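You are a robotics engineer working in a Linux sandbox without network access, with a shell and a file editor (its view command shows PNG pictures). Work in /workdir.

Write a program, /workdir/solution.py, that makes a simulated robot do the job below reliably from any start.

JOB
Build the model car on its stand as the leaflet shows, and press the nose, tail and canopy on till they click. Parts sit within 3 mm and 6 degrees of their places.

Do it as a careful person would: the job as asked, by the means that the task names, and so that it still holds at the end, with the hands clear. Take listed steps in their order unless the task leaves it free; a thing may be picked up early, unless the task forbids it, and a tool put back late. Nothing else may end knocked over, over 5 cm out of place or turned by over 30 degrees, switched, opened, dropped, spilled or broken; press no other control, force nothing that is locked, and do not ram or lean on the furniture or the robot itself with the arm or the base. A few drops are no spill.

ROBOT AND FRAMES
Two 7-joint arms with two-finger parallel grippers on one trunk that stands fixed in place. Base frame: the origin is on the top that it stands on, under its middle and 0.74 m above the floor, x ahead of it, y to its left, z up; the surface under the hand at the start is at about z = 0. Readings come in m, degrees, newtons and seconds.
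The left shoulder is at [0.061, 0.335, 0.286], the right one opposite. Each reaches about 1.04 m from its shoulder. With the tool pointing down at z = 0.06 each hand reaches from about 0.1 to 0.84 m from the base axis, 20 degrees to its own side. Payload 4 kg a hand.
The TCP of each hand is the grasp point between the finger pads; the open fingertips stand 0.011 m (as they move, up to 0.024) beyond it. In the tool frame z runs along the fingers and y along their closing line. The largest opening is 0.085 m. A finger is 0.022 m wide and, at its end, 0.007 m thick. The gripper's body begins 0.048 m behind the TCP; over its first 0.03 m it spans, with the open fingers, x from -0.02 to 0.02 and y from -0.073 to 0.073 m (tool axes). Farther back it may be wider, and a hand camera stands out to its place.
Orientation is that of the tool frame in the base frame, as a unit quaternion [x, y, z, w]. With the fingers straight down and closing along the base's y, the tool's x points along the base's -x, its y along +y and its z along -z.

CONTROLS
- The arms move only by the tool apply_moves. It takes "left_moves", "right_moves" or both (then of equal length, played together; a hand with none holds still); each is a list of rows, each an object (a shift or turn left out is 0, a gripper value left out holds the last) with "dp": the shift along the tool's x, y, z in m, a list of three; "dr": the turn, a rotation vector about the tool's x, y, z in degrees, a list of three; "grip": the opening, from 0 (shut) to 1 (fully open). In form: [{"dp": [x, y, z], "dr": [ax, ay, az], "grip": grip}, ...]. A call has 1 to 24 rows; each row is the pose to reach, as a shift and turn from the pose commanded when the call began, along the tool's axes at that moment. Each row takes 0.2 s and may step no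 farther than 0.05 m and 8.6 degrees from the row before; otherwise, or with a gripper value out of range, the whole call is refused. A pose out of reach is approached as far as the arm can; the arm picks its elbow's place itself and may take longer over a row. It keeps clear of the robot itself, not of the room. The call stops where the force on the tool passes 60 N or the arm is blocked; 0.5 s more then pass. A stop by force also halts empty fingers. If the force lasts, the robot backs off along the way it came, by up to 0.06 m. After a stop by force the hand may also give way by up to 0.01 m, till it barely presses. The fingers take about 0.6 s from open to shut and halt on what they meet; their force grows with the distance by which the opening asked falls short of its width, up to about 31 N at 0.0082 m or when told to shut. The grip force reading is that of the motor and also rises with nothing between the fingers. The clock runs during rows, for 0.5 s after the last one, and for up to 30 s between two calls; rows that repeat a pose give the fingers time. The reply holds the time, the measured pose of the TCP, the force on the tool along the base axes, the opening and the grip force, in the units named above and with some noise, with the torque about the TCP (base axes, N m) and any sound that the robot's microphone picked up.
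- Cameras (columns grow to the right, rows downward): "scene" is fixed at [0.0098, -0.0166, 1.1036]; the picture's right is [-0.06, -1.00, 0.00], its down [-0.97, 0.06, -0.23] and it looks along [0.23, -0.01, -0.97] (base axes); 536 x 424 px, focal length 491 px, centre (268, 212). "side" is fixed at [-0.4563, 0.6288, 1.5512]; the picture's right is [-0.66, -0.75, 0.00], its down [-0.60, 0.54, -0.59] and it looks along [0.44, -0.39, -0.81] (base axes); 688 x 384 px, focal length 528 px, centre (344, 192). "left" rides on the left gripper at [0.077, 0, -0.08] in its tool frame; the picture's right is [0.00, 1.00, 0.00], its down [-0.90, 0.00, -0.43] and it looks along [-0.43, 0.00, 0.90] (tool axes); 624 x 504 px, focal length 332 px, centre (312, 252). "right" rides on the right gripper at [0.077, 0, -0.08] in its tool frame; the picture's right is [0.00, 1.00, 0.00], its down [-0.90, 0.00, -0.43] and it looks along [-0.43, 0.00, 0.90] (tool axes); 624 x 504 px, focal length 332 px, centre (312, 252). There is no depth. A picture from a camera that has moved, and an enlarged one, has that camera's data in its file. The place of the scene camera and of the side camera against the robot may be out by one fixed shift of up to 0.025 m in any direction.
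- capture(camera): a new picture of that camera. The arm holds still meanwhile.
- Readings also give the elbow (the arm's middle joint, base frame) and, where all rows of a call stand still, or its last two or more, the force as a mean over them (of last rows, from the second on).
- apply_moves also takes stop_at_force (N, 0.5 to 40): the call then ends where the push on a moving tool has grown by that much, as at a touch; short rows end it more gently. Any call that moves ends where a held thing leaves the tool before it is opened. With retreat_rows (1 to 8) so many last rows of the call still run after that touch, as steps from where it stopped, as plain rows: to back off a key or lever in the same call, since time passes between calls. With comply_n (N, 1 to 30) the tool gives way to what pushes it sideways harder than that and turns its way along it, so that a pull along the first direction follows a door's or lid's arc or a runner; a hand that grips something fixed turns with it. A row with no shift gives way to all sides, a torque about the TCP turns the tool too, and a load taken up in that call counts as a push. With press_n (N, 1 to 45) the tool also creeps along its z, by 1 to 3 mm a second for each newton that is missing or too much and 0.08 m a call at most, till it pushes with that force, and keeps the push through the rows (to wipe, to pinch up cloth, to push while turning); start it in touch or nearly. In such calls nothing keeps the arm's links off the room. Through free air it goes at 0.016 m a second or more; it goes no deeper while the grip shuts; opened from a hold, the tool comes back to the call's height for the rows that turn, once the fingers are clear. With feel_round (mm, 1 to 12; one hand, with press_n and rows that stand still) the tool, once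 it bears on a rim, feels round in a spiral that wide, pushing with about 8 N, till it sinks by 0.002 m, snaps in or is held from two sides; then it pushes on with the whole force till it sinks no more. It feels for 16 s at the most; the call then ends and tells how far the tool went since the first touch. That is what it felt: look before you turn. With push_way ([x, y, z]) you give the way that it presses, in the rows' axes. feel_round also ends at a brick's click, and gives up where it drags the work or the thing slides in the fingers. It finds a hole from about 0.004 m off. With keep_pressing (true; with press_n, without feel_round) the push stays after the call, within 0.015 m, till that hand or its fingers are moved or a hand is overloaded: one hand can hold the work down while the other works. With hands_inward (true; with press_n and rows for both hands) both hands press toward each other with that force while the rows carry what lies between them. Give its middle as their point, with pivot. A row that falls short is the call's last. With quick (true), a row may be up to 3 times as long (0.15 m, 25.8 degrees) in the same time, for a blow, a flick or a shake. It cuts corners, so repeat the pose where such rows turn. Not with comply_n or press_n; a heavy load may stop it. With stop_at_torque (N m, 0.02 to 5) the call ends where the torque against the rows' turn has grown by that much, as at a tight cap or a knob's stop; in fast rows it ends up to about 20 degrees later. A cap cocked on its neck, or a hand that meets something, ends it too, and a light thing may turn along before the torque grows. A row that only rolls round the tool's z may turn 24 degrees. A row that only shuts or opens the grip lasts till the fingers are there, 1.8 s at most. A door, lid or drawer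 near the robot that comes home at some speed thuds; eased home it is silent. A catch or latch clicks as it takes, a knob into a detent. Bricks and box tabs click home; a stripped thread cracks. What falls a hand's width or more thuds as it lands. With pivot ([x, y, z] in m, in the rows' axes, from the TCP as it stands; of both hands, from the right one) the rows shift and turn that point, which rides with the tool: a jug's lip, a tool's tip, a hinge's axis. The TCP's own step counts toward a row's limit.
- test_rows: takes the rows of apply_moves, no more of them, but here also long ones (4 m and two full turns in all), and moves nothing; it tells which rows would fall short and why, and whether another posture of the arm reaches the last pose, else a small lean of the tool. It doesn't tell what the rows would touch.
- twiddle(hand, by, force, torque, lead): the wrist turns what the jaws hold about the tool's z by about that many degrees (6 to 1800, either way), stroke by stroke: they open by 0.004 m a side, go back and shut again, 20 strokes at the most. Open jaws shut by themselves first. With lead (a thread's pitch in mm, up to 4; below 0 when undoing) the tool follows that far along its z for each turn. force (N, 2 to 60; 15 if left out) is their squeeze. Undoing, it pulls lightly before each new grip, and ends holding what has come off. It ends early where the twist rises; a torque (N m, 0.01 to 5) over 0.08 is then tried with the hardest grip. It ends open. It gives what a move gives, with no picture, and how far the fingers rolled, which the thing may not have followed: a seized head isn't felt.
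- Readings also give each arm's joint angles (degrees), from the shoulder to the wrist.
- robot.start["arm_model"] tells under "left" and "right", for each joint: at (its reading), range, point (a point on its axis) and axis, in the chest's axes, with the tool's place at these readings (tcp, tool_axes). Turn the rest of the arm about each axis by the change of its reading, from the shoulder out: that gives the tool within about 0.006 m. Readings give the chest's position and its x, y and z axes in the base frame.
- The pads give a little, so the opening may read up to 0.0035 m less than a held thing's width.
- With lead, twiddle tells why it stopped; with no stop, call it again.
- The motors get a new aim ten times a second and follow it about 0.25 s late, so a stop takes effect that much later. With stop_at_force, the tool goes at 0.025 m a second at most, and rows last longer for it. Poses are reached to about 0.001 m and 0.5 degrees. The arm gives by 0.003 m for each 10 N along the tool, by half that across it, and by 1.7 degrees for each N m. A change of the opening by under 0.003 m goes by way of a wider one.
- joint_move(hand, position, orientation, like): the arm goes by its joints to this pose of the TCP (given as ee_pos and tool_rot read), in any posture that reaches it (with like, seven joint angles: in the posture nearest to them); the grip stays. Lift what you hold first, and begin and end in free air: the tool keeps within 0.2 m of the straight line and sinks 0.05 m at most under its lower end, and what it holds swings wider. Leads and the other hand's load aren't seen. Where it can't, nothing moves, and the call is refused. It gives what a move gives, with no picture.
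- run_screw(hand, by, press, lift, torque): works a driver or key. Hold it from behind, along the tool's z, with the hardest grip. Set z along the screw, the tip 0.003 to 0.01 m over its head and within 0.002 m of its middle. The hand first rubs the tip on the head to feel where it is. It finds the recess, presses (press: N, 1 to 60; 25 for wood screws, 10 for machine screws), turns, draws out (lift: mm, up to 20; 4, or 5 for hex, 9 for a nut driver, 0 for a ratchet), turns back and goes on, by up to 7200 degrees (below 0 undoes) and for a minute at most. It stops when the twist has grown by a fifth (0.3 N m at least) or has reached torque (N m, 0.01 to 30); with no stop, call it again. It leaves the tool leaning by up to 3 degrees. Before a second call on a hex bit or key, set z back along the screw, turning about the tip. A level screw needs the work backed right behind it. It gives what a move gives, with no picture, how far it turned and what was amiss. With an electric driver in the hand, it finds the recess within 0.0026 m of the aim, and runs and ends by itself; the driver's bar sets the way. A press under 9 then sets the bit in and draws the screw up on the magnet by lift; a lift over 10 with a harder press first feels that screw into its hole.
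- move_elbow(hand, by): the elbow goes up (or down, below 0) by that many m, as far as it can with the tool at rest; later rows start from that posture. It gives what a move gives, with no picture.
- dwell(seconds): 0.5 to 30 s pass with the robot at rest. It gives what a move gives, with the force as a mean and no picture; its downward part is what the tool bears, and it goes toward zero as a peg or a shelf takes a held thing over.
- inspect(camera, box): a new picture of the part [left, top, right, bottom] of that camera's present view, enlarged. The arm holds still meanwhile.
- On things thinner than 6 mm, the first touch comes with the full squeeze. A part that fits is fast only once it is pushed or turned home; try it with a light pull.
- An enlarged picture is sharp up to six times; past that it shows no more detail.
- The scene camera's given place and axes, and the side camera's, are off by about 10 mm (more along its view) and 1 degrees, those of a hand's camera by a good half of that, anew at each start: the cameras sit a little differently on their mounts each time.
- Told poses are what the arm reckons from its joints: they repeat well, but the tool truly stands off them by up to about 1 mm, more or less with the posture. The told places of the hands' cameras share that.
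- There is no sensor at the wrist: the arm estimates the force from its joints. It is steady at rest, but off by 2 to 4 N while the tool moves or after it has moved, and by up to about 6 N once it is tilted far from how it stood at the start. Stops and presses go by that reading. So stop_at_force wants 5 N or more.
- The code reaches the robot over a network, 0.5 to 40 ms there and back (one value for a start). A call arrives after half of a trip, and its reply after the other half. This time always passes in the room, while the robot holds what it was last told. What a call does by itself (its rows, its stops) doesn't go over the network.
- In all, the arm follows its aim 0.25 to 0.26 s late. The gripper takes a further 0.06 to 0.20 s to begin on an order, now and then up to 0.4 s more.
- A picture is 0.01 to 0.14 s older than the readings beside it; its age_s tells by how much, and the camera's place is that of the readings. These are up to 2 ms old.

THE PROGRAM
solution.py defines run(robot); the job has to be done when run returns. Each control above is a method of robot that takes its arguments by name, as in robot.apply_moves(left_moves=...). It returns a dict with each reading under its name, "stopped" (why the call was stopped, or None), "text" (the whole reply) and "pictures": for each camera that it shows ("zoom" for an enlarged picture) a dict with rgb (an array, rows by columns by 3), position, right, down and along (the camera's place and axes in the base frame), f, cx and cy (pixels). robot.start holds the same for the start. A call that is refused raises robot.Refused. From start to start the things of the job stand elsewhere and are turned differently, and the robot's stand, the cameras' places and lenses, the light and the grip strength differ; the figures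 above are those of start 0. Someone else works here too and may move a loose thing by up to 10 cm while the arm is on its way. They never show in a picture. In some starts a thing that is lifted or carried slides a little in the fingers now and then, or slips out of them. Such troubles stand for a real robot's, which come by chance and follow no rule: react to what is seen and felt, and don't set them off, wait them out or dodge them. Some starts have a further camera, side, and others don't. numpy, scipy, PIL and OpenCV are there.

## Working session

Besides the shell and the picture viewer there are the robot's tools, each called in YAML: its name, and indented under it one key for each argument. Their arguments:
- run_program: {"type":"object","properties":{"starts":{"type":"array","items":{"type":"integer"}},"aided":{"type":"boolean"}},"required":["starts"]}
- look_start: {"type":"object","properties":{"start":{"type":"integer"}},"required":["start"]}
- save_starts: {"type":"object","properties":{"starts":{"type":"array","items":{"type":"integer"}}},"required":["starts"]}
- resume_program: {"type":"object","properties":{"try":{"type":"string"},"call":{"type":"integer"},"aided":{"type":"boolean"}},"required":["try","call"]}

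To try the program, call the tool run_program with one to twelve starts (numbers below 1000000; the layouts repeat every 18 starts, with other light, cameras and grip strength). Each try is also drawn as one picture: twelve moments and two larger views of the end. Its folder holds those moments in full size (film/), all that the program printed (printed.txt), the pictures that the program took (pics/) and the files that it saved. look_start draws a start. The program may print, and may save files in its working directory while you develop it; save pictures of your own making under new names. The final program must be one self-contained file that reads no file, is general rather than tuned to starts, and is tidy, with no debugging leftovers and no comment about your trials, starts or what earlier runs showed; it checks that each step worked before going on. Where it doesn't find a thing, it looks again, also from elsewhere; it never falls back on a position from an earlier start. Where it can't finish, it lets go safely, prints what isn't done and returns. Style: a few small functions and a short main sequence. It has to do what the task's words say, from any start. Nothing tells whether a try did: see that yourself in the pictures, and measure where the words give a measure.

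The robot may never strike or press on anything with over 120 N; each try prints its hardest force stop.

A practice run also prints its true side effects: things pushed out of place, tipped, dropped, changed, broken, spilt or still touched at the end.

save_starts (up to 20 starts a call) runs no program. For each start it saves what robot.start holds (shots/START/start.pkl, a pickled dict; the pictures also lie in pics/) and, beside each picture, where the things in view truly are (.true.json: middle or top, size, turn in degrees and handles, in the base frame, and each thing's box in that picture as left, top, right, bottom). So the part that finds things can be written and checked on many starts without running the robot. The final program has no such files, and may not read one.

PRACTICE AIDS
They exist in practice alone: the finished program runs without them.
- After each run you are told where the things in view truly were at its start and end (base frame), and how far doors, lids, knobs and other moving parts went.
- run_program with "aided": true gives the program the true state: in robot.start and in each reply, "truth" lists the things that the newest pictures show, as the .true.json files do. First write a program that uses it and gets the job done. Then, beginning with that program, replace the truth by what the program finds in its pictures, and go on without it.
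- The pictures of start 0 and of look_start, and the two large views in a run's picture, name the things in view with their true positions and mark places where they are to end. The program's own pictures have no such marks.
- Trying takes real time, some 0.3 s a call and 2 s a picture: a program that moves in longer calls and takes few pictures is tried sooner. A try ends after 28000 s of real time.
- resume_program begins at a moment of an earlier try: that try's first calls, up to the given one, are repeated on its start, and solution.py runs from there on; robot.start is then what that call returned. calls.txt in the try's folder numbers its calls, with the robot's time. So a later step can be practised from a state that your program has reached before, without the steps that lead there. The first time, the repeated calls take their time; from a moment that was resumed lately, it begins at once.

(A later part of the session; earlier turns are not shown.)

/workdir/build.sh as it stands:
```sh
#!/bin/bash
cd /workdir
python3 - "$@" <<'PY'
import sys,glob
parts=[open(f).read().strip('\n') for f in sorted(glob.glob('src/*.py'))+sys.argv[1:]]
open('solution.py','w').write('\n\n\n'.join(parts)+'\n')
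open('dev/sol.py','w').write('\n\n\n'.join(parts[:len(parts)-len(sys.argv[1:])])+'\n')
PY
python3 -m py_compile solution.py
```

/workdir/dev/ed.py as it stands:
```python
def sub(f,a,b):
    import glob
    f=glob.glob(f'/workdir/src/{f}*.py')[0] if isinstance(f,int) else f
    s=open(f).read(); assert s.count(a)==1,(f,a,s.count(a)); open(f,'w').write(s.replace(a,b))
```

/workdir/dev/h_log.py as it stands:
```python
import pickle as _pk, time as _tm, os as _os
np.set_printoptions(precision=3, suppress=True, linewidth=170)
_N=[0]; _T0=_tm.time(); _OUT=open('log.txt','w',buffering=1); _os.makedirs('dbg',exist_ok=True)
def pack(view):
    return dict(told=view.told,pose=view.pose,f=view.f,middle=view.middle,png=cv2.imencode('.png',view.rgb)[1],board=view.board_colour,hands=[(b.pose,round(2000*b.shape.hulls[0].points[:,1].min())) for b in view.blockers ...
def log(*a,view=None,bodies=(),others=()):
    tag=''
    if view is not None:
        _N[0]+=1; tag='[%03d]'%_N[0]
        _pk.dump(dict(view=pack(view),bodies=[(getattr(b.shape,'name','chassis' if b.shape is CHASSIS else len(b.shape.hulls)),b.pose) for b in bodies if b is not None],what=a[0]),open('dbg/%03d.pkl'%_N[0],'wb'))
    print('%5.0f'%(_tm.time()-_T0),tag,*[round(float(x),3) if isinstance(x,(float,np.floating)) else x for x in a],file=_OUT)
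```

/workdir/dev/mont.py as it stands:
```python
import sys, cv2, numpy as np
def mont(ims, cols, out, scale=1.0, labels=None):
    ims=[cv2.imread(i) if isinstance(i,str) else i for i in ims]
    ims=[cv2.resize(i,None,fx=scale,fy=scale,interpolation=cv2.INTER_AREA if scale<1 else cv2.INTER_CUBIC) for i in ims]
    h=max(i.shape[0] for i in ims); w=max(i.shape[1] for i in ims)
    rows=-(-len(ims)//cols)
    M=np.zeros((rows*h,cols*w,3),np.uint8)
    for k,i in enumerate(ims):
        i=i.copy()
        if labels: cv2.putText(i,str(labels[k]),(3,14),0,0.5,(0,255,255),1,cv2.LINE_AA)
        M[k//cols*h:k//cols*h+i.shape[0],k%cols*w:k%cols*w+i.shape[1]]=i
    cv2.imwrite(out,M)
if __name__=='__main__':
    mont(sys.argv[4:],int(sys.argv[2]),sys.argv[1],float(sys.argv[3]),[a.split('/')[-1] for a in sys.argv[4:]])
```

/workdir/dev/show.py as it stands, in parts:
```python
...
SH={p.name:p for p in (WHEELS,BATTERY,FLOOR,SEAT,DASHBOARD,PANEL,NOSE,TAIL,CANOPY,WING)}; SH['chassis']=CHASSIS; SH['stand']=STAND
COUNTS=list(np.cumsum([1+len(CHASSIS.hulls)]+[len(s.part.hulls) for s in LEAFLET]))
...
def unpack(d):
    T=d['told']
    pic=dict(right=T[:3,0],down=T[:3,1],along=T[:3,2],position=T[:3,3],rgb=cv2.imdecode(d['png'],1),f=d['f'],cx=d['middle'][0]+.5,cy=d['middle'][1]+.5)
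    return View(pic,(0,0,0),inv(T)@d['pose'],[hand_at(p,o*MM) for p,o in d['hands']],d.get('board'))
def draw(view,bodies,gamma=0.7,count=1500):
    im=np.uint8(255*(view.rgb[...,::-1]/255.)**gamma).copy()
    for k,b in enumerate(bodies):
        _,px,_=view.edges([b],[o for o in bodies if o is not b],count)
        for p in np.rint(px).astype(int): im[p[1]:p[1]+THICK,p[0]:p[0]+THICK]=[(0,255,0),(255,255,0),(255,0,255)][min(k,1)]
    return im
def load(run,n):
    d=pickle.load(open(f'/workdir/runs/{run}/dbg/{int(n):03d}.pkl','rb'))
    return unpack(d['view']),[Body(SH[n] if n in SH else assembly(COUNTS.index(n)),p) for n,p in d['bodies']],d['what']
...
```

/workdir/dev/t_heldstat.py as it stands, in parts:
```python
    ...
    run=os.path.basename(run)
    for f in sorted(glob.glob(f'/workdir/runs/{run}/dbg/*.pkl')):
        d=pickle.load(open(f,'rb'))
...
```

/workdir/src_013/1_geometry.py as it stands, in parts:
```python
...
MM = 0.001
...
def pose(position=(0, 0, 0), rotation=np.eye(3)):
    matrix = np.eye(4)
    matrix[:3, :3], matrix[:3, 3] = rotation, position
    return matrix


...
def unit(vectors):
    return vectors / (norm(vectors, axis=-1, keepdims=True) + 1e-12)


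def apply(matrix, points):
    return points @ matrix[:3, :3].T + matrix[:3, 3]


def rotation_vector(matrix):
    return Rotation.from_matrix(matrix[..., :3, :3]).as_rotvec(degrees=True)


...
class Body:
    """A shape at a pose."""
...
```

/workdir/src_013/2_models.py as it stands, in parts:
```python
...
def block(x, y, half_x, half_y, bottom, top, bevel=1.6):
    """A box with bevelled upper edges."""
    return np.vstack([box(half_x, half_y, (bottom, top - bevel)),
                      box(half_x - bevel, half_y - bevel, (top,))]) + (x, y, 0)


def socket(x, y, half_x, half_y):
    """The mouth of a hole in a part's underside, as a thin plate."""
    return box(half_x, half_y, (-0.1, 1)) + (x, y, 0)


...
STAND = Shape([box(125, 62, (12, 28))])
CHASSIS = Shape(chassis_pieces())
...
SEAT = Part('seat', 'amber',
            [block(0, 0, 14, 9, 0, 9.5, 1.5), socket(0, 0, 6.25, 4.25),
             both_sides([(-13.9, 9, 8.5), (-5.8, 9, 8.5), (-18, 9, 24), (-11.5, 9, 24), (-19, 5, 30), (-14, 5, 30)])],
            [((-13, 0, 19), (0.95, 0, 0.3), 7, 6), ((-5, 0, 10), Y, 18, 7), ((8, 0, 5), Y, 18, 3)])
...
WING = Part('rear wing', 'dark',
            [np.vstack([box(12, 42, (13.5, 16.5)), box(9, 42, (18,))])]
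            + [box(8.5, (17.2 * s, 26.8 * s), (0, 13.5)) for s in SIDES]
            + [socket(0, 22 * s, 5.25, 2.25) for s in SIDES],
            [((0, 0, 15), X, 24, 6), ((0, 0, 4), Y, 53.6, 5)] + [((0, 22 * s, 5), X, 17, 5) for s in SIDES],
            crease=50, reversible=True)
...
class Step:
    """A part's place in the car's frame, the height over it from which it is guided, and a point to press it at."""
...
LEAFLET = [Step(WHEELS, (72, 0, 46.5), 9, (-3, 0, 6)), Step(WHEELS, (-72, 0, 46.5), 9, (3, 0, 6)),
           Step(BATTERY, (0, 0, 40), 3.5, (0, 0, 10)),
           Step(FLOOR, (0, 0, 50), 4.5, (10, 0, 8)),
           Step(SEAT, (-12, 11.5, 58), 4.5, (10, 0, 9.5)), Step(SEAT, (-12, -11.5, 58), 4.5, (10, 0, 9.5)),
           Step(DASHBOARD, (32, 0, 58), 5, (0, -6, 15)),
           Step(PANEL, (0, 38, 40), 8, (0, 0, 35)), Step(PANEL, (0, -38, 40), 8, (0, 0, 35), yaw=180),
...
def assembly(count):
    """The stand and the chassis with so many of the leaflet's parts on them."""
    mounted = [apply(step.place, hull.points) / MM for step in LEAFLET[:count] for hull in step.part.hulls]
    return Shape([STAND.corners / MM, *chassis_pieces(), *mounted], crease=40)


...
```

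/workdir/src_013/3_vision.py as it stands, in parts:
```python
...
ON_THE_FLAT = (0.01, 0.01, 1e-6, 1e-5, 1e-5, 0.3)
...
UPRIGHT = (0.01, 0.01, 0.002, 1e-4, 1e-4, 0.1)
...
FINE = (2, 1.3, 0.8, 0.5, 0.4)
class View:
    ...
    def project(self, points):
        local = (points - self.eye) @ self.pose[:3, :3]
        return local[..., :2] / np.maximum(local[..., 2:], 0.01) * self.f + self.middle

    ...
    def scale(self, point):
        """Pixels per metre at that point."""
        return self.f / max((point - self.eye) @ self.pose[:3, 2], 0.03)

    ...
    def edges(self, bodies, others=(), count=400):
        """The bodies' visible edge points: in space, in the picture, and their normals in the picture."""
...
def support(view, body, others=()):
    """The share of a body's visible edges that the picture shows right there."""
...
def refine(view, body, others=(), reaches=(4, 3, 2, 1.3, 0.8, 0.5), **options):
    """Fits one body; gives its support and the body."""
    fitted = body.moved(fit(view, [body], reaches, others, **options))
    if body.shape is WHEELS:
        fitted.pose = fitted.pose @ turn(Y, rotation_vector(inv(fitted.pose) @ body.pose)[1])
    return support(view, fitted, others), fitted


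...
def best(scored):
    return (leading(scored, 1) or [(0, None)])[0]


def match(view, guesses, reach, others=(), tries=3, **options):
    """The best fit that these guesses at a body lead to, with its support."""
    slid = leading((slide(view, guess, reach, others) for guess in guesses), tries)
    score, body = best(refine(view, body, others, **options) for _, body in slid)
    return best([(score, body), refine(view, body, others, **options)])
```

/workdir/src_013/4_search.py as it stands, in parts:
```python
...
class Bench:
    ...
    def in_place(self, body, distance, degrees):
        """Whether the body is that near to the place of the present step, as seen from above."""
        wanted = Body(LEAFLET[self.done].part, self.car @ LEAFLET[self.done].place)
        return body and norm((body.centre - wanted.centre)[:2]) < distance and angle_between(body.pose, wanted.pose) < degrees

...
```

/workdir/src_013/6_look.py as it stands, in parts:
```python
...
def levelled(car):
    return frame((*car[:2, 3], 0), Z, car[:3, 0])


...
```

View /workdir/v/a.png

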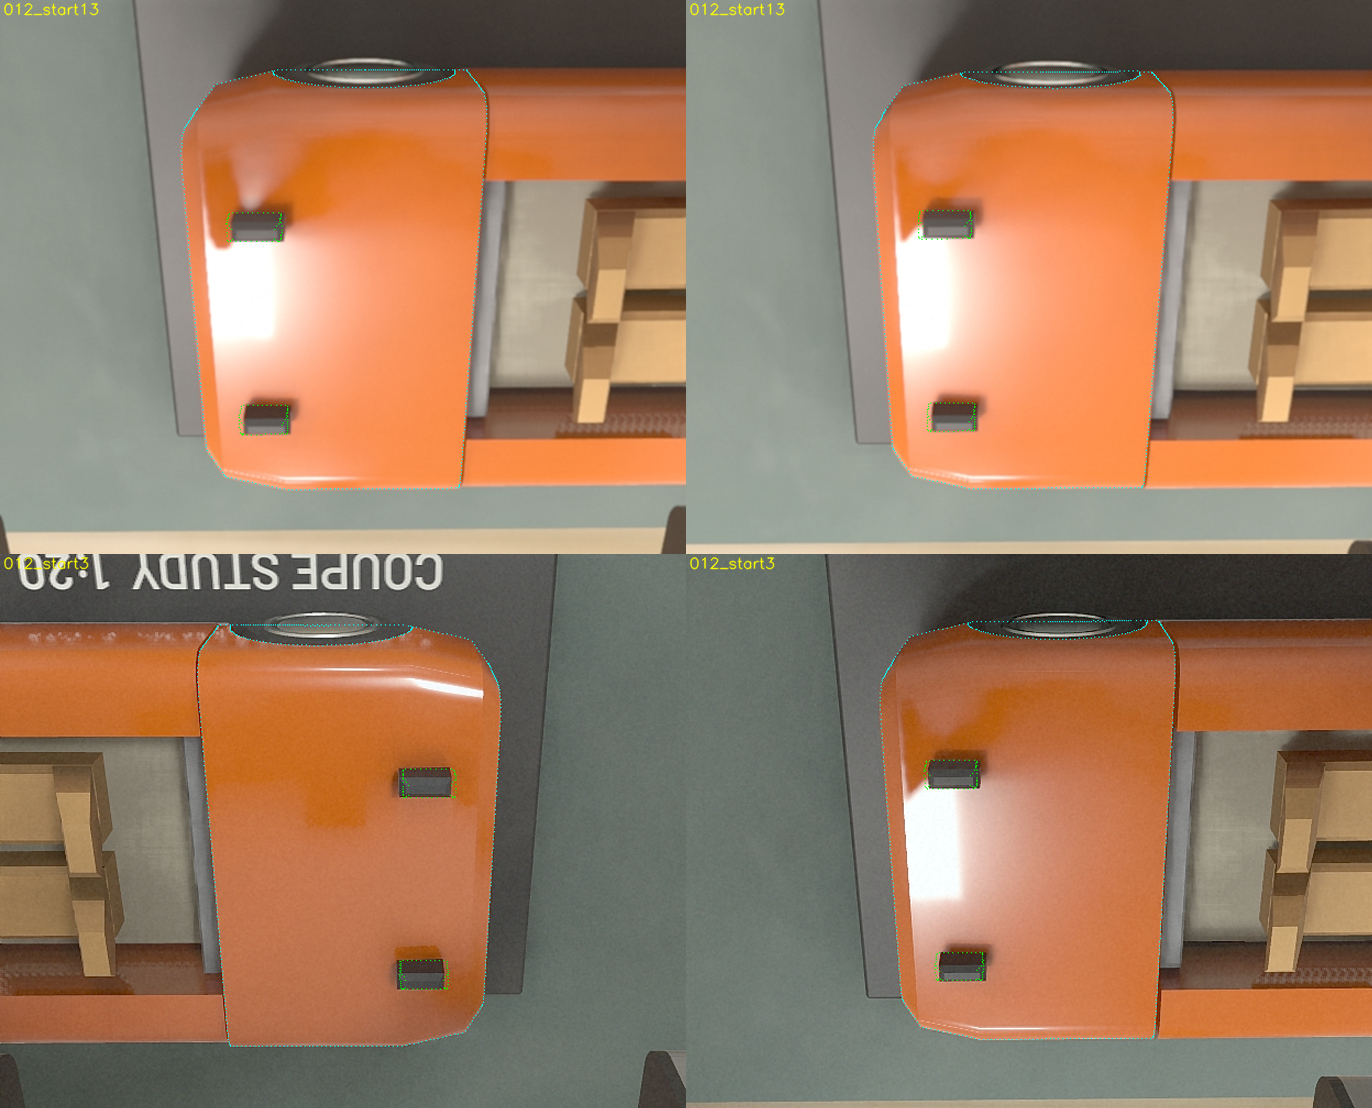

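```bash
cd /workdir && PYTHONPATH=dev python3 - <<'E'
from ed import sub
sub(2,"Step(WING, (-94, 0, 75)","Step(WING, (-93, 0, 75)")
sub(2,"block(-43.8, 22 * s, 5, 2, 34.8, 41.4, 1.2)","block(-43, 22 * s, 5, 2, 34.8, 41.4, 1.2)")
sub(8,"in_place(seen, 2.6 * MM, 5)","in_place(seen, 2.6 * MM, 7)")
E
./build.sh dev/h_log.py
cd dev; cat > t_mstat.py <<'E'
from show import *
import collections,re
res=collections.defaultdict(list)
for run in sorted(glob.glob('/workdir/runs/'+sys.argv[1])):
    last={}
    for f in sorted(glob.glob(f'{run}/dbg/*.pkl')):
        d=pickle.load(open(f,'rb'))
        if d['what']!='mounted': continue
        (n,P),(c,C)=d['bodies']; k=COUNTS.index(c); st=LEAFLET[k]; L=inv(C)@P
        last[k]=np.r_[(apply(L,st.part.centre)-apply(st.place,st.part.centre))/MM, rotation_vector(L@inv(st.place)),C[2,3]/MM]
    for k in last: res[k].append(last[k])
for k in sorted(res):
    a=np.array(res[k]); print(k,LEAFLET[k].part.name[:6],len(a),np.median(a,0).round(1),a.std(0).round(1))
E
python3 t_mstat.py '01[23]*'; cd ..; for r in runs/013*; do grep -E "PLAN|lowered" $r/log.txt | awk '/PLAN/{n=$3$4; sub(/left|right/,"",n)} /lowered/{gsub(/[][]/," "); if ($6-$3>1.2 && n!="rearwing") printf "%s h%s (%.1f %.1f %.1f) ",n,$3,$4,$5,$6}'; echo; done
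```

```text
0 wheel  6 [ 0.2  0.4  0.  -0.1 -0.   0.   0. ] [0.3 0.5 0.  0.  0.  0.2 0.1]
1 wheel  6 [ 0.1  0.1  0.  -0.1  0.  -0.  -0.1] [0.2 0.3 0.  0.1 0.  0.3 0.2]
2 batter 6 [ 0.1 -0.3  0.3  0.   0.1  0.1 -0.1] [0.1 0.2 0.1 0.1 0.1 0.2 0.1]
3 cabin  6 [-0.   0.   0.1 -0.  -0.  -0.1 -0.1] [0.2 0.1 0.  0.  0.  0.1 0.2]
4 seat 6 [ 0.3 -0.1  0.1 -0.  -0.  -0.  -0.1] [0.2 0.5 0.  0.  0.  0.2 0.2]
5 seat 6 [ 0.3 -0.3  0.1 -0.  -0.  -0.  -0.1] [0.2 0.4 0.  0.  0.  0.2 0.2]
6 dashbo 6 [-0.2 -0.3  0.1 -0.  -0.   0.5 -0.2] [0.4 0.3 0.  0.  0.  0.3 0.1]
7 side p 6 [ 0.1  0.1  0.2  0.  -0.   0.1 -0.2] [0.2 0.3 0.3 0.  0.  0.2 0.3]
8 side p 6 [-0.2  0.2  0.1 -0.1  0.  -0.  -0.1] [0.3 0.2 0.2 0.4 0.  0.1 0.2]
9 nose 6 [ 0.1  0.   0.1  0.  -0.1  0.1 -0.1] [0.2 0.1 0.1 0.  0.  0.1 0.1]
10 tail 6 [-0.9  0.2  0.7  0.1  0.  -0.1 -0.7] [0.4 0.1 0.6 0.1 0.  0.1 0.6]
11 canopy 6 [-0.   0.1  0.3 -0.1 -0.  -0.   0.1] [0.1 0.1 0.1 0.  0.  0.3 0.1]
12 rear w 6 [-1.1  0.   0.  -0.  -0.  -0.   0.1] [0.4 0.3 0.  0.  0.  0.2 0.6]
seat h0.0 (-0.0 0.5 1.2) nose h0.0 (0.2 0.1 1.3) 
canopy h3.5 (0.3 0.2 8.0) canopy h3.5 (-0.0 0.2 8.2) canopy h4.0 (0.3 0.1 5.7) 
canopy h3.5 (0.4 0.5 6.0) 
tail h6.5 (-0.2 0.6 11.7) 
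```

```bash
cd /workdir/dev; cat > t_carstat.py <<'E'
from show import *
import collections,re
res=collections.defaultdict(list)
for run in sorted(glob.glob('/workdir/runs/'+sys.argv[1])):
    out=collections.defaultdict(list)
    for f in sorted(glob.glob(f'{run}/dbg/*.pkl')):
        d=pickle.load(open(f,'rb'))
        if d['what']!='car': continue
        (c,C),_=d['bodies']; k=COUNTS.index(c)
        out[k].append(f[-7:-4]+':%.1f'%(C[2,3]/MM))
    print(run[-8:],*[' '.join(out[k][:5])+' |' for k in (9,10,11,12)])
E
python3 t_carstat.py '01[23]*'; TH=2 python3 show.py 013_start17 2 1.1 168 169 175 013_start10:150
```

```text
_start13 115:-0.3 117:-0.0 118:-0.2 126:-0.2 128:-0.2 | 136:0.2 138:-0.3 139:0.3 141:0.1 | 146:0.2 148:0.1 150:0.8 152:0.3 | 162:0.3 164:-0.1 165:-0.0 167:0.2 172:0.3 |
2_start3 117:0.1 119:-0.0 120:-0.1 122:0.1 | 127:-0.2 129:-0.3 130:-0.5 132:-0.4 | 137:-0.0 139:0.2 140:0.2 142:0.1 | 147:0.5 149:0.4 150:0.1 |
3_start0 128:-0.4 160:0.1 162:0.1 163:0.2 165:-0.1 | 171:-0.1 173:0.1 174:0.5 176:0.7 | 181:0.1 183:-0.4 184:0.1 186:-0.1 | 191:0.3 193:0.1 195:0.7 197:0.2 199:0.4 |
_start10 124:-0.3 126:-0.0 127:-0.0 129:-0.2 | 134:-0.4 136:-0.1 137:-0.5 139:-0.9 | 148:0.3 150:-1.0 152:0.3 154:-0.8 156:0.4 | 166:0.5 168:0.5 170:0.3 172:0.4 174:0.2 |
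_start12 132:-0.5 134:-0.6 135:-0.9 137:-0.4 | 142:-0.1 144:0.2 145:-1.2 147:-0.9 | 152:-0.2 154:-0.5 156:-0.3 158:0.6 160:0.6 | 168:0.4 170:0.1 172:0.3 174:0.4 176:0.4 |
_start17 156:-0.0 158:-0.1 159:-0.2 161:-0.3 | 166:0.1 168:-0.1 170:-0.0 172:-0.0 173:-0.1 | 180:0.6 182:-0.2 183:0.3 185:0.1 | 190:0.8 192:0.8 194:0.6 196:0.5 198:0.1 |
```

View /workdir/v/a.png

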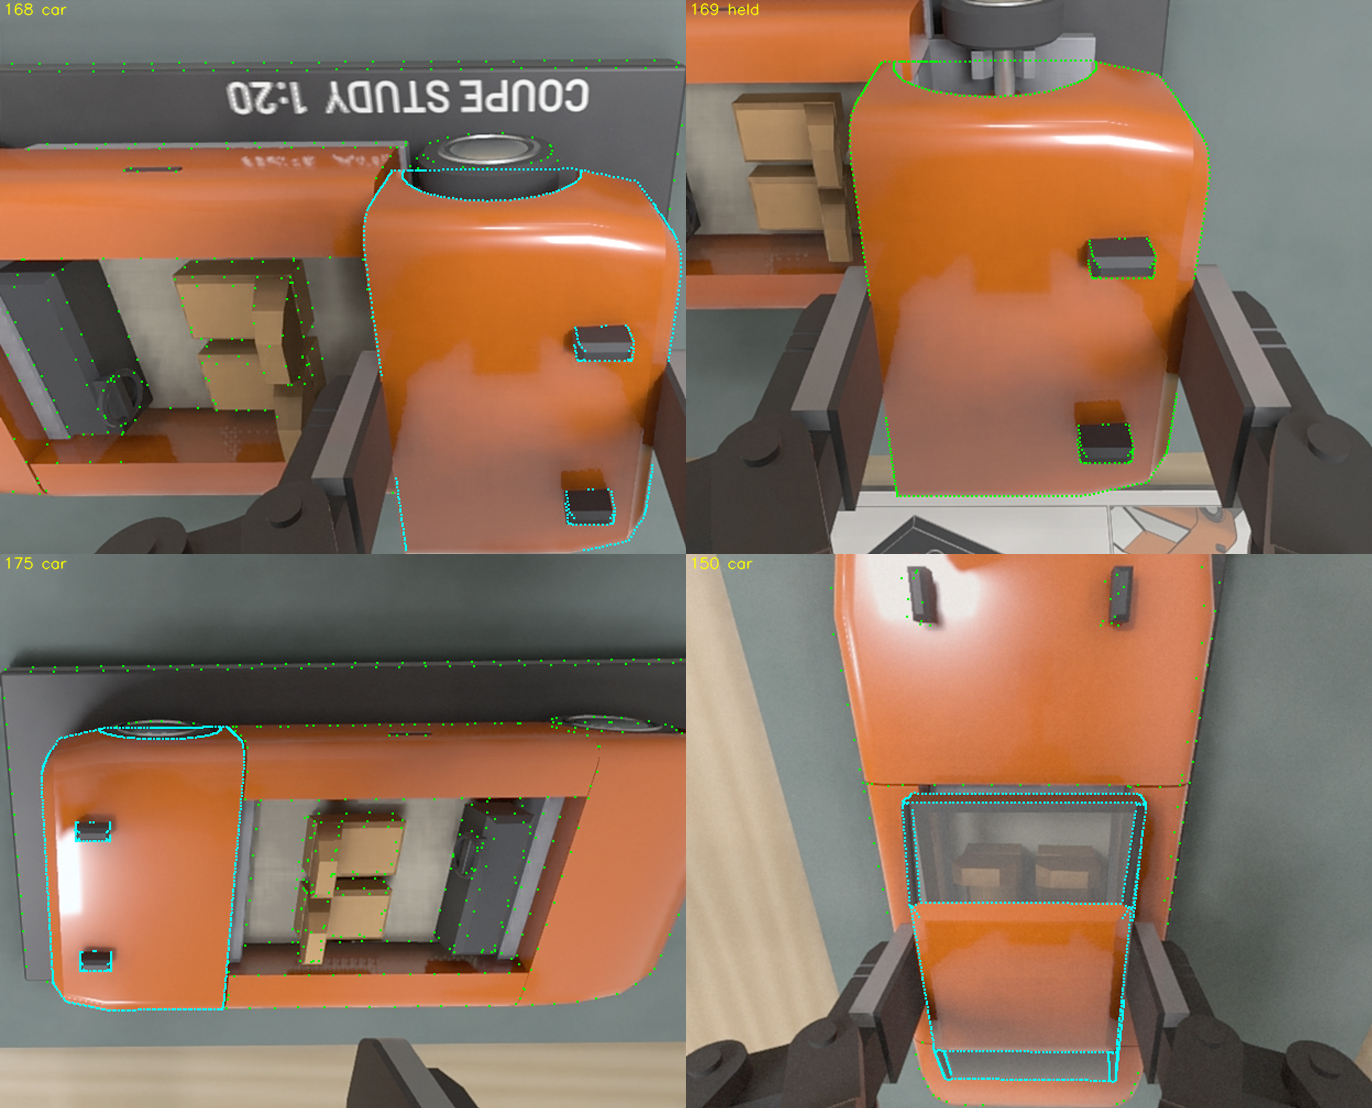

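```bash
cd /workdir/dev; cat > t_carfit.py <<'E'
from show import *
import collections,time
V={'now':dict(slack=UPRIGHT,count=1500),'dense':dict(slack=UPRIGHT,count=6000),'z3':dict(slack=(.01,.01,2e-4,1e-4,1e-4,.1),count=6000),'z05':dict(slack=(.01,.01,5e-5,1e-4,1e-4,.1),count=6000)}
res=collections.defaultdict(list); tm=collections.Counter(); parts=collections.defaultdict(list)
for run in sorted(glob.glob('/workdir/runs/'+sys.argv[1])):
    rows=collections.defaultdict(list)
    for f in sorted(glob.glob(f'{run}/dbg/*.pkl')):
        d=pickle.load(open(f,'rb'))
        if d['what']!='car': continue
        (c,C),(n,P)=d['bodies']; k=COUNTS.index(c)
        if sum(r[0]==k for r in rows['now'])>=4: continue
        v=unpack(d['view']); o=[Body(SH[n],P)]
        for name,kw in V.items():
            t=time.time(); s,b=refine(v,Body(assembly(k),C),o,reaches=(1.3,.8,.5,.5),**kw); tm[name]+=time.time()-t
            rows[name].append([k,*b.pose[:3,3]/MM,rotation_vector(b.pose)[2]])
    for name in V:
        a=np.array(rows[name]); a[:,1:]-=np.median(a[:,1:],0); res[name].append(a)
for name in V:
    a=np.vstack(res[name]); print(name,round(tm[name]/len(a),2))
    for ks in ((0,1,2,3),(4,5,6),(7,8),(9,),(10,),(11,),(12,)):
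        b=a[np.isin(a[:,0],ks),1:]; print('   ',ks,b.mean(0).round(2),b.std(0).round(2))
E
OMP_NUM_THREADS=1 python3 t_carfit.py '01[23]*'
```

```text
now 0.07
    (0, 1, 2, 3) [ 0.02  0.18 -0.04 -0.  ] [0.17 0.4  0.18 0.1 ]
    (4, 5, 6) [-0.01  0.02 -0.06 -0.01] [0.21 0.17 0.19 0.08]
    (7, 8) [-0.08  0.   -0.1  -0.  ] [0.2  0.15 0.35 0.09]
    (9,) [-0.03  0.01 -0.12  0.  ] [0.28 0.36 0.27 0.13]
    (10,) [ 0.17 -0.59 -0.08 -0.05] [0.22 0.52 0.47 0.1 ]
    (11,) [ 0.02 -0.26  0.08  0.07] [0.48 1.24 0.42 0.15]
    (12,) [ 0.03  0.19  0.43 -0.01] [0.23 0.31 0.24 0.09]
dense 0.17
    (0, 1, 2, 3) [ 0.01  0.19 -0.04 -0.  ] [0.17 0.4  0.18 0.1 ]
    (4, 5, 6) [-0.02  0.03 -0.06 -0.01] [0.21 0.17 0.19 0.08]
    (7, 8) [-0.08  0.   -0.11 -0.01] [0.22 0.15 0.36 0.09]
    (9,) [-0.03  0.01 -0.12  0.  ] [0.28 0.36 0.26 0.13]
    (10,) [ 0.17 -0.59 -0.1  -0.04] [0.22 0.52 0.48 0.1 ]
    (11,) [ 0.01 -0.25  0.1   0.06] [0.48 1.25 0.44 0.14]
    (12,) [ 0.03  0.19  0.43 -0.01] [0.23 0.31 0.22 0.09]
z3 0.17
    (0, 1, 2, 3) [ 0.02  0.19 -0.04 -0.  ] [0.17 0.4  0.18 0.1 ]
    (4, 5, 6) [-0.02  0.03 -0.05 -0.01] [0.21 0.17 0.19 0.08]
    (7, 8) [-0.08  0.   -0.09 -0.01] [0.21 0.15 0.33 0.09]
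    (9,) [-0.03  0.   -0.11  0.01] [0.28 0.34 0.22 0.13]
    (10,) [ 0.16 -0.58 -0.09 -0.04] [0.21 0.51 0.42 0.1 ]
    (11,) [ 0.01 -0.24  0.1   0.07] [0.48 1.26 0.41 0.14]
    (12,) [ 0.03  0.19  0.42 -0.01] [0.24 0.3  0.23 0.09]
z05 0.17
    (0, 1, 2, 3) [ 0.02  0.19 -0.03 -0.  ] [0.17 0.4  0.18 0.1 ]
    (4, 5, 6) [-0.02  0.03 -0.05 -0.01] [0.21 0.17 0.19 0.08]
    (7, 8) [-0.08  0.   -0.08 -0.01] [0.21 0.15 0.31 0.09]
    (9,) [-0.04  0.   -0.11  0.01] [0.28 0.33 0.21 0.13]
    (10,) [ 0.15 -0.58 -0.09 -0.04] [0.2  0.52 0.4  0.1 ]
    (11,) [ 0.01 -0.24  0.1   0.07] [0.47 1.26 0.41 0.14]
    (12,) [ 0.03  0.18  0.42 -0.01] [0.24 0.3  0.24 0.09]
```

```bash
cd /workdir/dev; cat > t_carfit2.py <<'E'
from show import *
import collections,time
V={'now':dict(slack=UPRIGHT,count=1500),'z1':dict(slack=(.01,.01,1e-4,1e-4,1e-4,.1),count=5000)}
for run in sorted(glob.glob('/workdir/runs/'+sys.argv[1])):
    rows=collections.defaultdict(list); ref=None; ks=[]
    for f in sorted(glob.glob(f'{run}/dbg/*.pkl')):
        d=pickle.load(open(f,'rb'))
        if d['what']!='car': continue
        (c,C),(n,P)=d['bodies']; k=COUNTS.index(c)
        if k<9: ref=levelled(C); continue
        if ks.count(k)>=4+2*(k==11): continue
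        v=unpack(d['view']); o=[Body(SH[n],P)]; bar='| ' if k not in ks else ''; ks.append(k)
        rows['log'].append(bar+'%.1f'%((inv(ref)@C)[0,3]/MM))
        for name,kw in V.items():
            s,b=match(v,[Body(assembly(k),ref)],0.006,o,**kw)
            rows[name].append(bar+'%.1f'%((inv(ref)@b.pose)[0,3]/MM))
    print(run[-8:])
    for name in rows: print('  %3s'%name,*rows[name])
E
OMP_NUM_THREADS=1 python3 t_carfit2.py '01[23]*'
```

```text
_start13
  log | 0.2 0.2 0.1 -0.8 | -0.2 0.6 1.2 1.0 | -0.2 -0.6 -0.2 -0.3 | -0.4 -0.1 -0.6 -0.6
  now | 0.2 0.2 0.1 -0.8 | -0.2 0.6 1.2 1.2 | -0.2 -0.6 -0.4 -0.3 | -0.4 -0.1 -0.7 -0.6
   z1 | 0.3 0.2 0.2 -0.7 | -0.1 0.5 1.2 1.3 | -0.2 -0.6 -0.5 -0.3 | -0.3 -0.2 -0.6 -0.5
2_start3
  log | -0.3 -0.2 -0.2 0.2 | -0.1 1.3 1.0 0.5 | -0.2 -0.0 -0.1 -0.2 | 0.1 -0.3 -0.0
  now | -0.3 -0.2 -0.2 0.2 | -0.1 1.4 1.0 0.5 | 6.1 -0.0 -0.1 -0.2 | 0.1 -0.3 -0.0
   z1 | -0.3 -0.2 -0.2 0.1 | -0.1 1.2 0.4 -0.1 | 6.2 -0.1 -0.1 -0.2 | 0.2 -0.2 -0.0
3_start0
  log | -0.1 -0.4 -0.5 -0.3 | 0.0 0.3 1.4 1.3 | -0.6 -0.1 -0.2 -0.4 | -0.3 -0.3 -0.5 -0.3
  now | -0.1 -0.4 -0.5 -0.3 | 0.0 0.3 1.4 1.3 | -0.5 -0.5 -0.3 -0.4 | -0.3 -0.3 -0.3 -0.2
   z1 | 0.1 -0.5 -0.5 -0.4 | -0.1 0.4 1.6 1.5 | -0.6 -0.2 -0.3 -0.4 | -0.3 -0.3 -0.3 -0.2
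_start10
  log | 0.4 0.3 0.6 -0.1 | 0.5 0.6 0.5 1.1 | 0.1 0.4 0.0 0.3 0.2 0.1 | -0.2 -0.3 -0.2 -0.4
  now | 0.4 0.3 0.6 -0.1 | 0.5 0.5 0.5 0.6 | 0.3 0.1 0.0 0.0 0.3 0.1 | -0.2 -0.3 -0.2 -0.6
   z1 | 0.6 0.3 0.6 -0.1 | 0.2 0.4 0.4 0.4 | 0.2 0.1 0.1 -0.0 0.3 0.2 | 0.1 -0.1 -0.1 -0.2
_start12
  log | -0.0 0.2 -0.5 -0.3 | 0.3 0.7 0.5 0.6 | 0.0 6.6 0.6 0.4 0.2 0.2 | 0.3 0.5 0.3 0.5
  now | -0.0 0.2 -0.5 -0.3 | 0.3 0.8 0.5 0.6 | 0.2 3.8 0.5 0.4 0.3 0.2 | 0.3 0.5 0.3 0.5
   z1 | 0.2 0.7 0.4 -0.2 | 0.3 0.8 0.5 0.7 | 0.2 3.9 0.5 0.4 0.2 0.1 | 0.4 0.5 0.4 0.6
_start17
  log | 0.3 0.2 0.5 -0.2 | 0.0 0.1 -0.1 0.1 | -0.1 -0.5 0.4 0.3 | -0.4 -0.6 -0.3 -0.5
  now | 0.3 0.2 0.5 -0.2 | 0.0 0.1 -0.1 0.1 | 0.2 -0.1 0.4 0.3 | -0.4 -0.5 -0.3 -0.5
   z1 | 0.3 0.2 0.5 -0.1 | 0.0 0.1 -0.0 0.1 | 0.4 -0.4 0.5 0.3 | -0.1 -0.2 0.0 -0.2
```

```bash
cd /workdir/dev; sed -i 's/gamma=0.7,count=1500/gamma=0.7,count=8000/' show.py; python3 show.py 013_start0 1 2.0 176 012_start3:129
```

```text
(no output)
```

View /workdir/v/a.png

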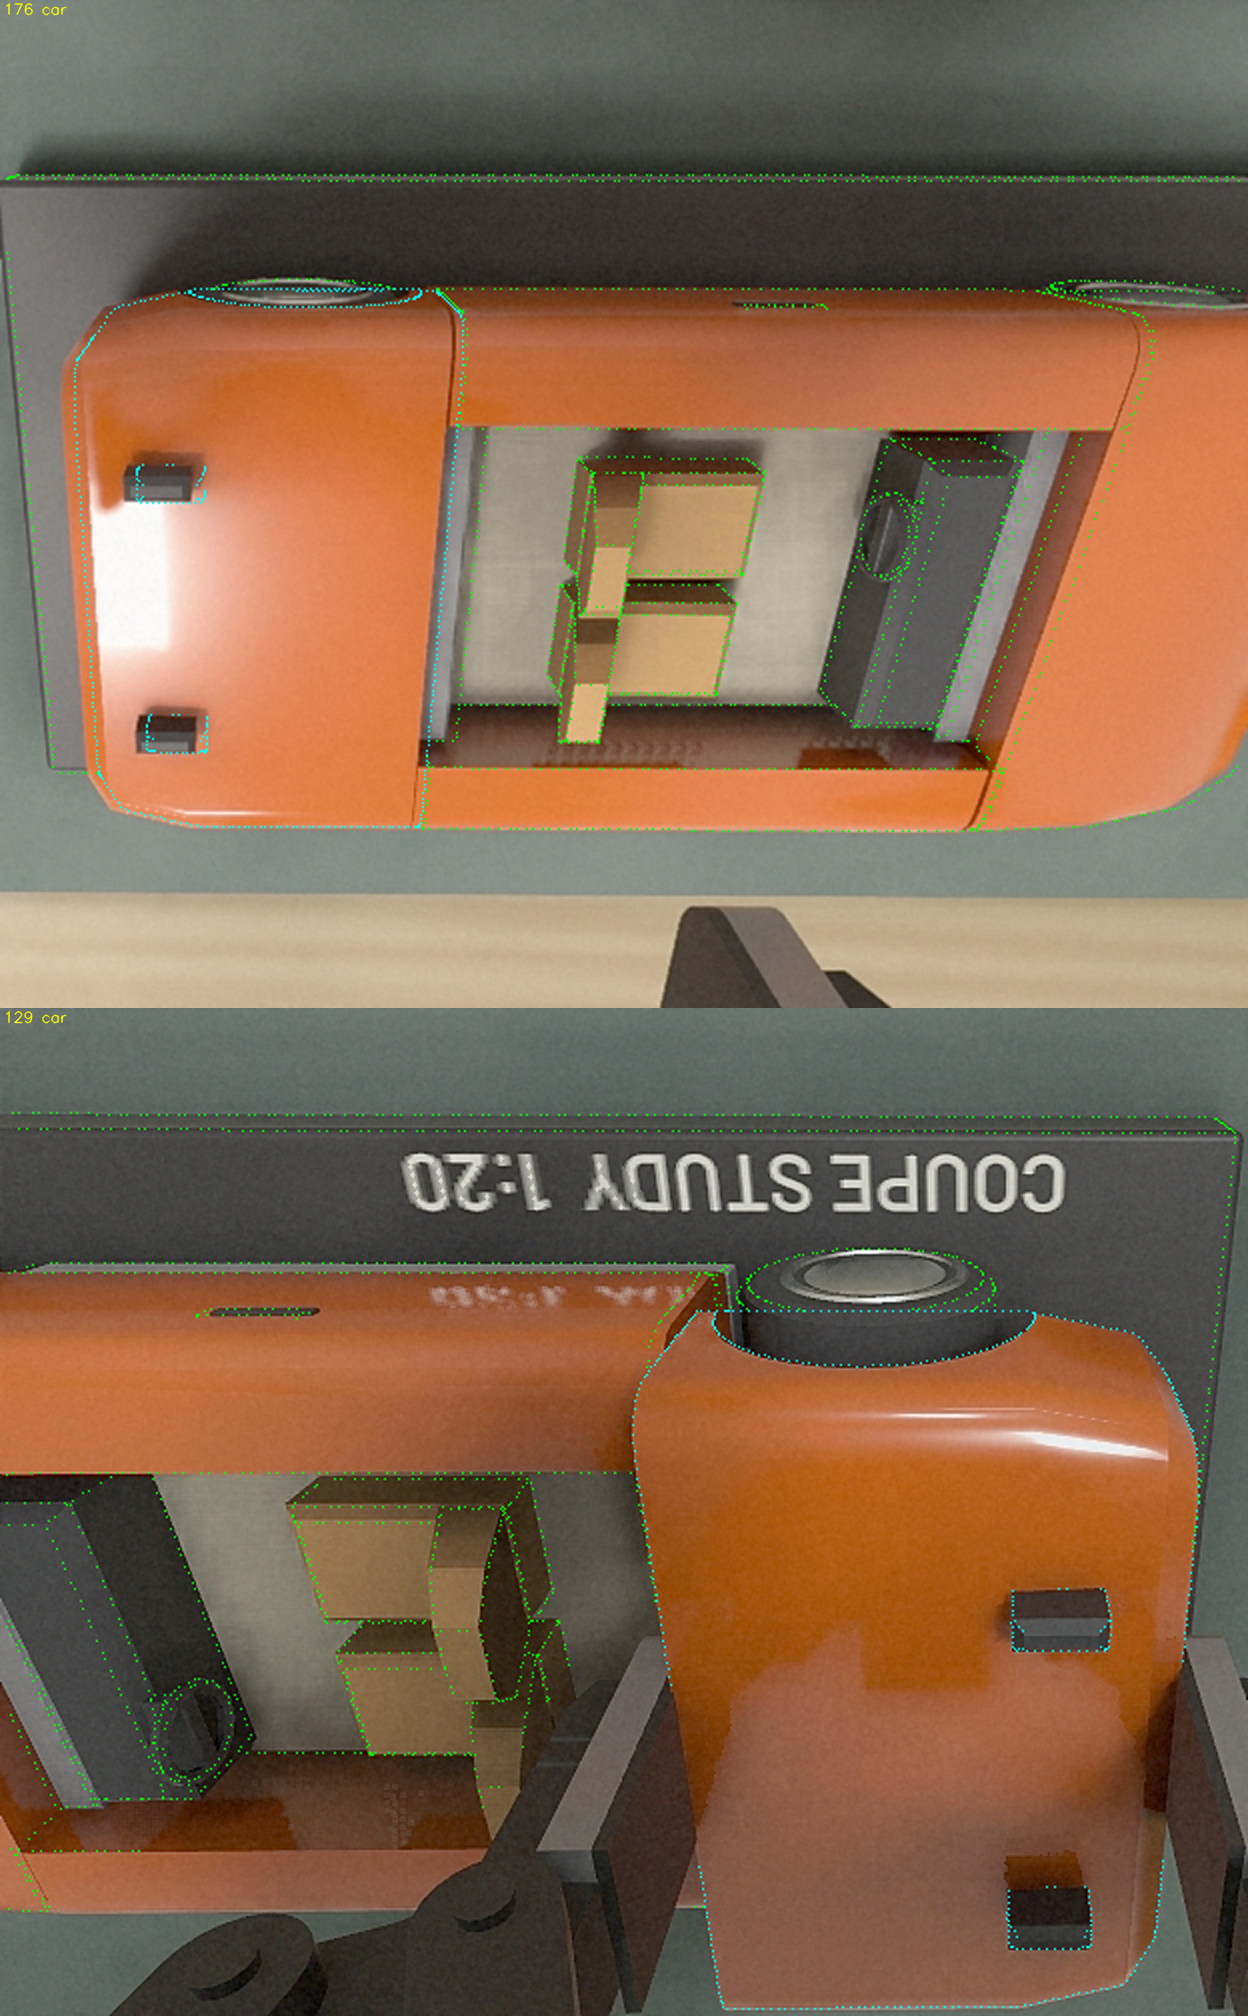

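```bash
cd /workdir/dev; cat > t_partoff.py <<'E'
from show import *
import collections,time
res=collections.defaultdict(list); FLAT=(.01,.01,1e-6,1e-5,1e-5,1e-5)
for run in sorted(glob.glob('/workdir/runs/'+sys.argv[1])):
    prev=None; ks=[]
    for f in sorted(glob.glob(f'{run}/dbg/*.pkl')):
        d=pickle.load(open(f,'rb'))
        if d['what']=='car': prev=d
        if d['what']!='mounted': continue
        (c,C),(n,P)=prev['bodies']; k=COUNTS.index(c)
        if k<4: ref=levelled(C)
        if k>10: continue
        v=unpack(prev['view'])
        parts=[Body(s.part,ref@s.place) for s in LEAFLET[:k+1]]
        s,b=refine(v,Body(assembly(0),ref),parts,reaches=FINE,slack=ON_THE_FLAT,count=5000)
        parts=[Body(s.part,b.pose@s.place) for s in LEAFLET[:k+1]]+[Body(STAND,b.pose),Body(CHASSIS,b.pose)]
        for i,p in enumerate(parts):
            o=[q for q in parts if q is not p]
            if len(v.edges([p],o)[0])<40: continue
            s,q=refine(v,p,o,reaches=FINE,slack=FLAT,count=2000)
            if s>0.55: res[i if i<=k else 20+i-k].append((inv(b.pose)@q.pose-inv(b.pose)@p.pose)[:2,3]/MM)
for k in sorted(res):
    a=np.array(res[k]); print(k,len(a),np.median(a,0).round(2),a.std(0).round(2))
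E
OMP_NUM_THREADS=1 python3 t_partoff.py '01[23]*'; cd ..; grep -A3 "PLAN seat right 4" runs/013_start10/log.txt | cut -c1-100
```

```text
0 70 [0.16 0.21] [0.43 0.54]
1 65 [0.24 0.2 ] [0.27 0.36]
2 5 [-0.43 -0.33] [0.25 0.19]
3 39 [-0.17 -0.07] [0.33 0.29]
4 50 [ 0.73 -0.2 ] [0.38 0.36]
5 41 [ 0.48 -0.3 ] [0.44 0.36]
6 44 [ 0.04 -0.22] [0.42 0.39]
7 40 [0.08 0.06] [0.4  0.31]
8 32 [-0.13  0.27] [0.32 0.35]
9 21 [0.08 0.05] [0.25 0.27]
10 8 [ 0.02 -0.03] [0.08 0.18]
21 78 [0.01 0.  ] [0.38 0.2 ]
22 72 [-0. -0.] [0.1  0.13]
  243  PLAN seat right 4.045 0.018 [-0.966  0.     0.258] 1 244.7
  246 [066] before pick 0.858 [0.197 0.749 0.   ] [-0.357 -0.    -0.06 ]
  249    gripped 0.018 0.018 34.0 [0.8 0.4 2. ] [-0.423 -0.013  0.554]
  251 [067] held 0.904 [ 0.299  0.317 -0.46 ] [-0.872 -0.167  0.847]
```

```bash
cd /workdir/dev; cat > /tmp/t3.py <<'E'
import sys; sys.path.insert(0,'/workdir/dev')
from show import *
ims=[];labs=[]
for run in sorted(glob.glob('/workdir/runs/01[0-3]*')):
    for f in sorted(glob.glob(f'{run}/dbg/*.pkl')):
        d=pickle.load(open(f,'rb'))
        if not d['bodies'] or d['bodies'][0][0]!='seat': continue
        P=d['bodies'][0][1]; e=unit(apply(inv(P),d['view']['pose'][:3,3]))
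        if e[2]<-0.3:
            v=unpack(d['view']); b=Body(SEAT,P)
            if support(v,b)<0.6: continue
            c=v.project(b.centre).astype(int); r=int(0.025*v.scale(b.centre))
            im=draw(v,[b])[max(c[1]-r,0):c[1]+r,max(c[0]-r,0):c[0]+r]; ims.append(cv2.resize(im,(400,400),interpolation=cv2.INTER_CUBIC)); labs.append(run[-7:]+f[-7:-4]); print(labs[-1],e)
mont(ims[:6],3,'/workdir/v/a.png',1,labs[:6])
E
python3 /tmp/t3.py
```

```text
_start0011 [ 0.11  -0.904 -0.414]
_start0011 [ 0.11  -0.903 -0.415]
start10066 [ 0.812 -0.03  -0.583]
start10067 [ 0.683 -0.053 -0.728]
start10068 [ 0.686 -0.053 -0.726]
start17026 [-0.076 -0.879 -0.471]
```

View /workdir/v/a.png

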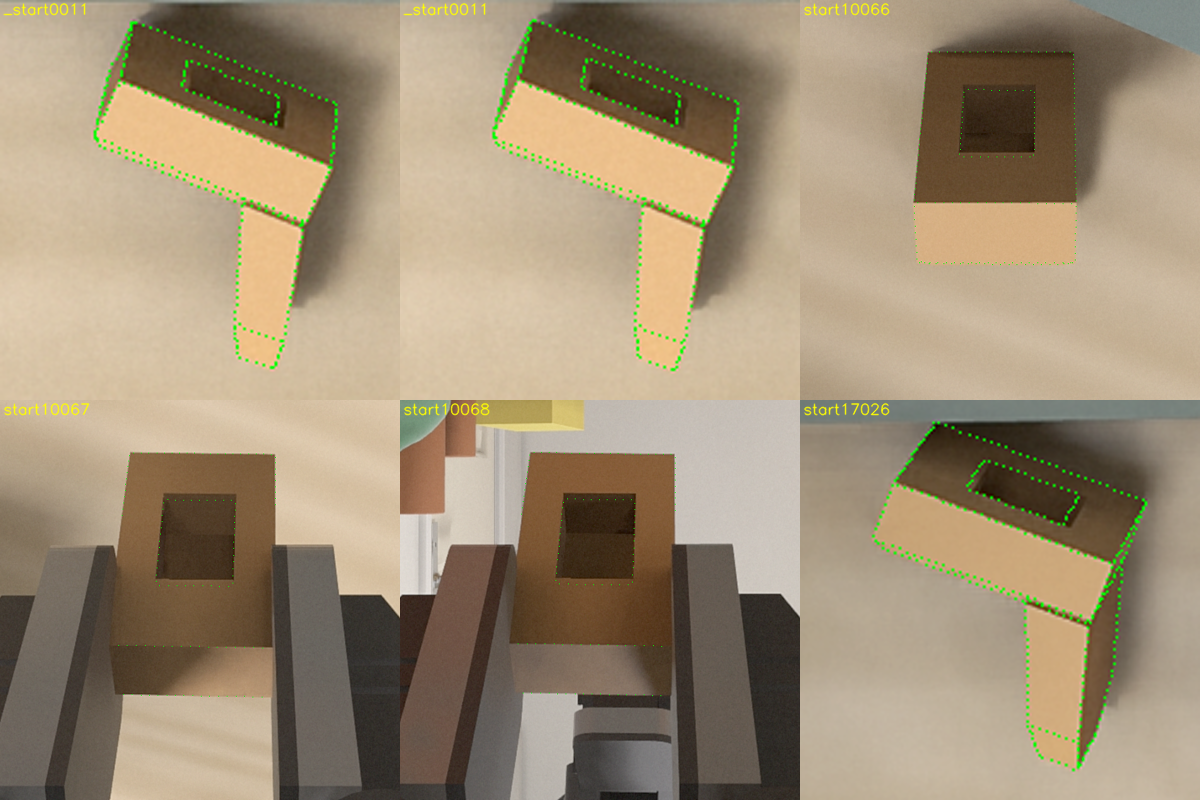

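```bash
cd /workdir && PYTHONPATH=dev python3 - <<'E'
from ed import sub
sub(2,"socket(0, 0, 6.25, 4.25)","socket(-1, 0, 6.35, 4.35)")
sub(2,"Step(SEAT, (-12, 11.5, 58), 4.5, (10, 0, 9.5)), Step(SEAT, (-12, -11.5, 58)","Step(SEAT, (-11, 11.5, 58), 4.5, (10, 0, 9.5)), Step(SEAT, (-11, -11.5, 58)")
sub(6,"score, seen = match(view, [built], 0.006, [part], **options)","score, seen = best([refine(view, built, [part], FINE, **options), match(view, [built], 0.006, [part], **options)])")
sub(3,"UPRIGHT = (0.01, 0.01, 0.002, 1e-4, 1e-4, 0.1)","UPRIGHT = (0.01, 0.01, 1e-4, 1e-4, 1e-4, 0.1)")
sub(6,"'count': 1500}","'count': 3000}")
E
./build.sh dev/h_log.py; cd dev; cat > /tmp/t3.py <<'E'
import sys; sys.path.insert(0,'/workdir/dev')
from show import *
ims=[];labs=[]
for run,n in (('013_start0',131),('012_start3',12)):
    v,b,w=load(run,n); im=draw(v,[])
    for y in np.arange(-0.9,-0.5,0.05):
        for x in np.arange(0,0.8,0.05):
            p=v.project(np.array([x,y,0])).astype(int); cv2.circle(im,tuple(map(int,p)),1,(0,0,255),-1)
        p=v.project(np.array([0.3+(y+.5)*.5,y,0])).astype(int); cv2.putText(im,'%.2f'%y,tuple(map(int,p)),0,0.35,(255,0,0))
    ims.append(im); labs.append(run)
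for n in (129,130):
    v,b,w=load('013_start0',n); ims.append(draw(v,b)); labs.append(str(n)); print(v.blockers[0].pose)
mont(ims,2,'/workdir/v/a.png',1,labs)
E
python3 /tmp/t3.py
```

```text
[[ 0.967  0.06   0.247  0.39 ]
 [ 0.003 -0.973  0.229 -0.549]
 [ 0.254 -0.221 -0.942  0.112]
 [ 0.     0.     0.     1.   ]]
[[ 0.998  0.059 -0.029  0.436]
 [ 0.066 -0.911  0.408 -0.563]
 [-0.002 -0.409 -0.912  0.112]
 [ 0.     0.     0.     1.   ]]
```

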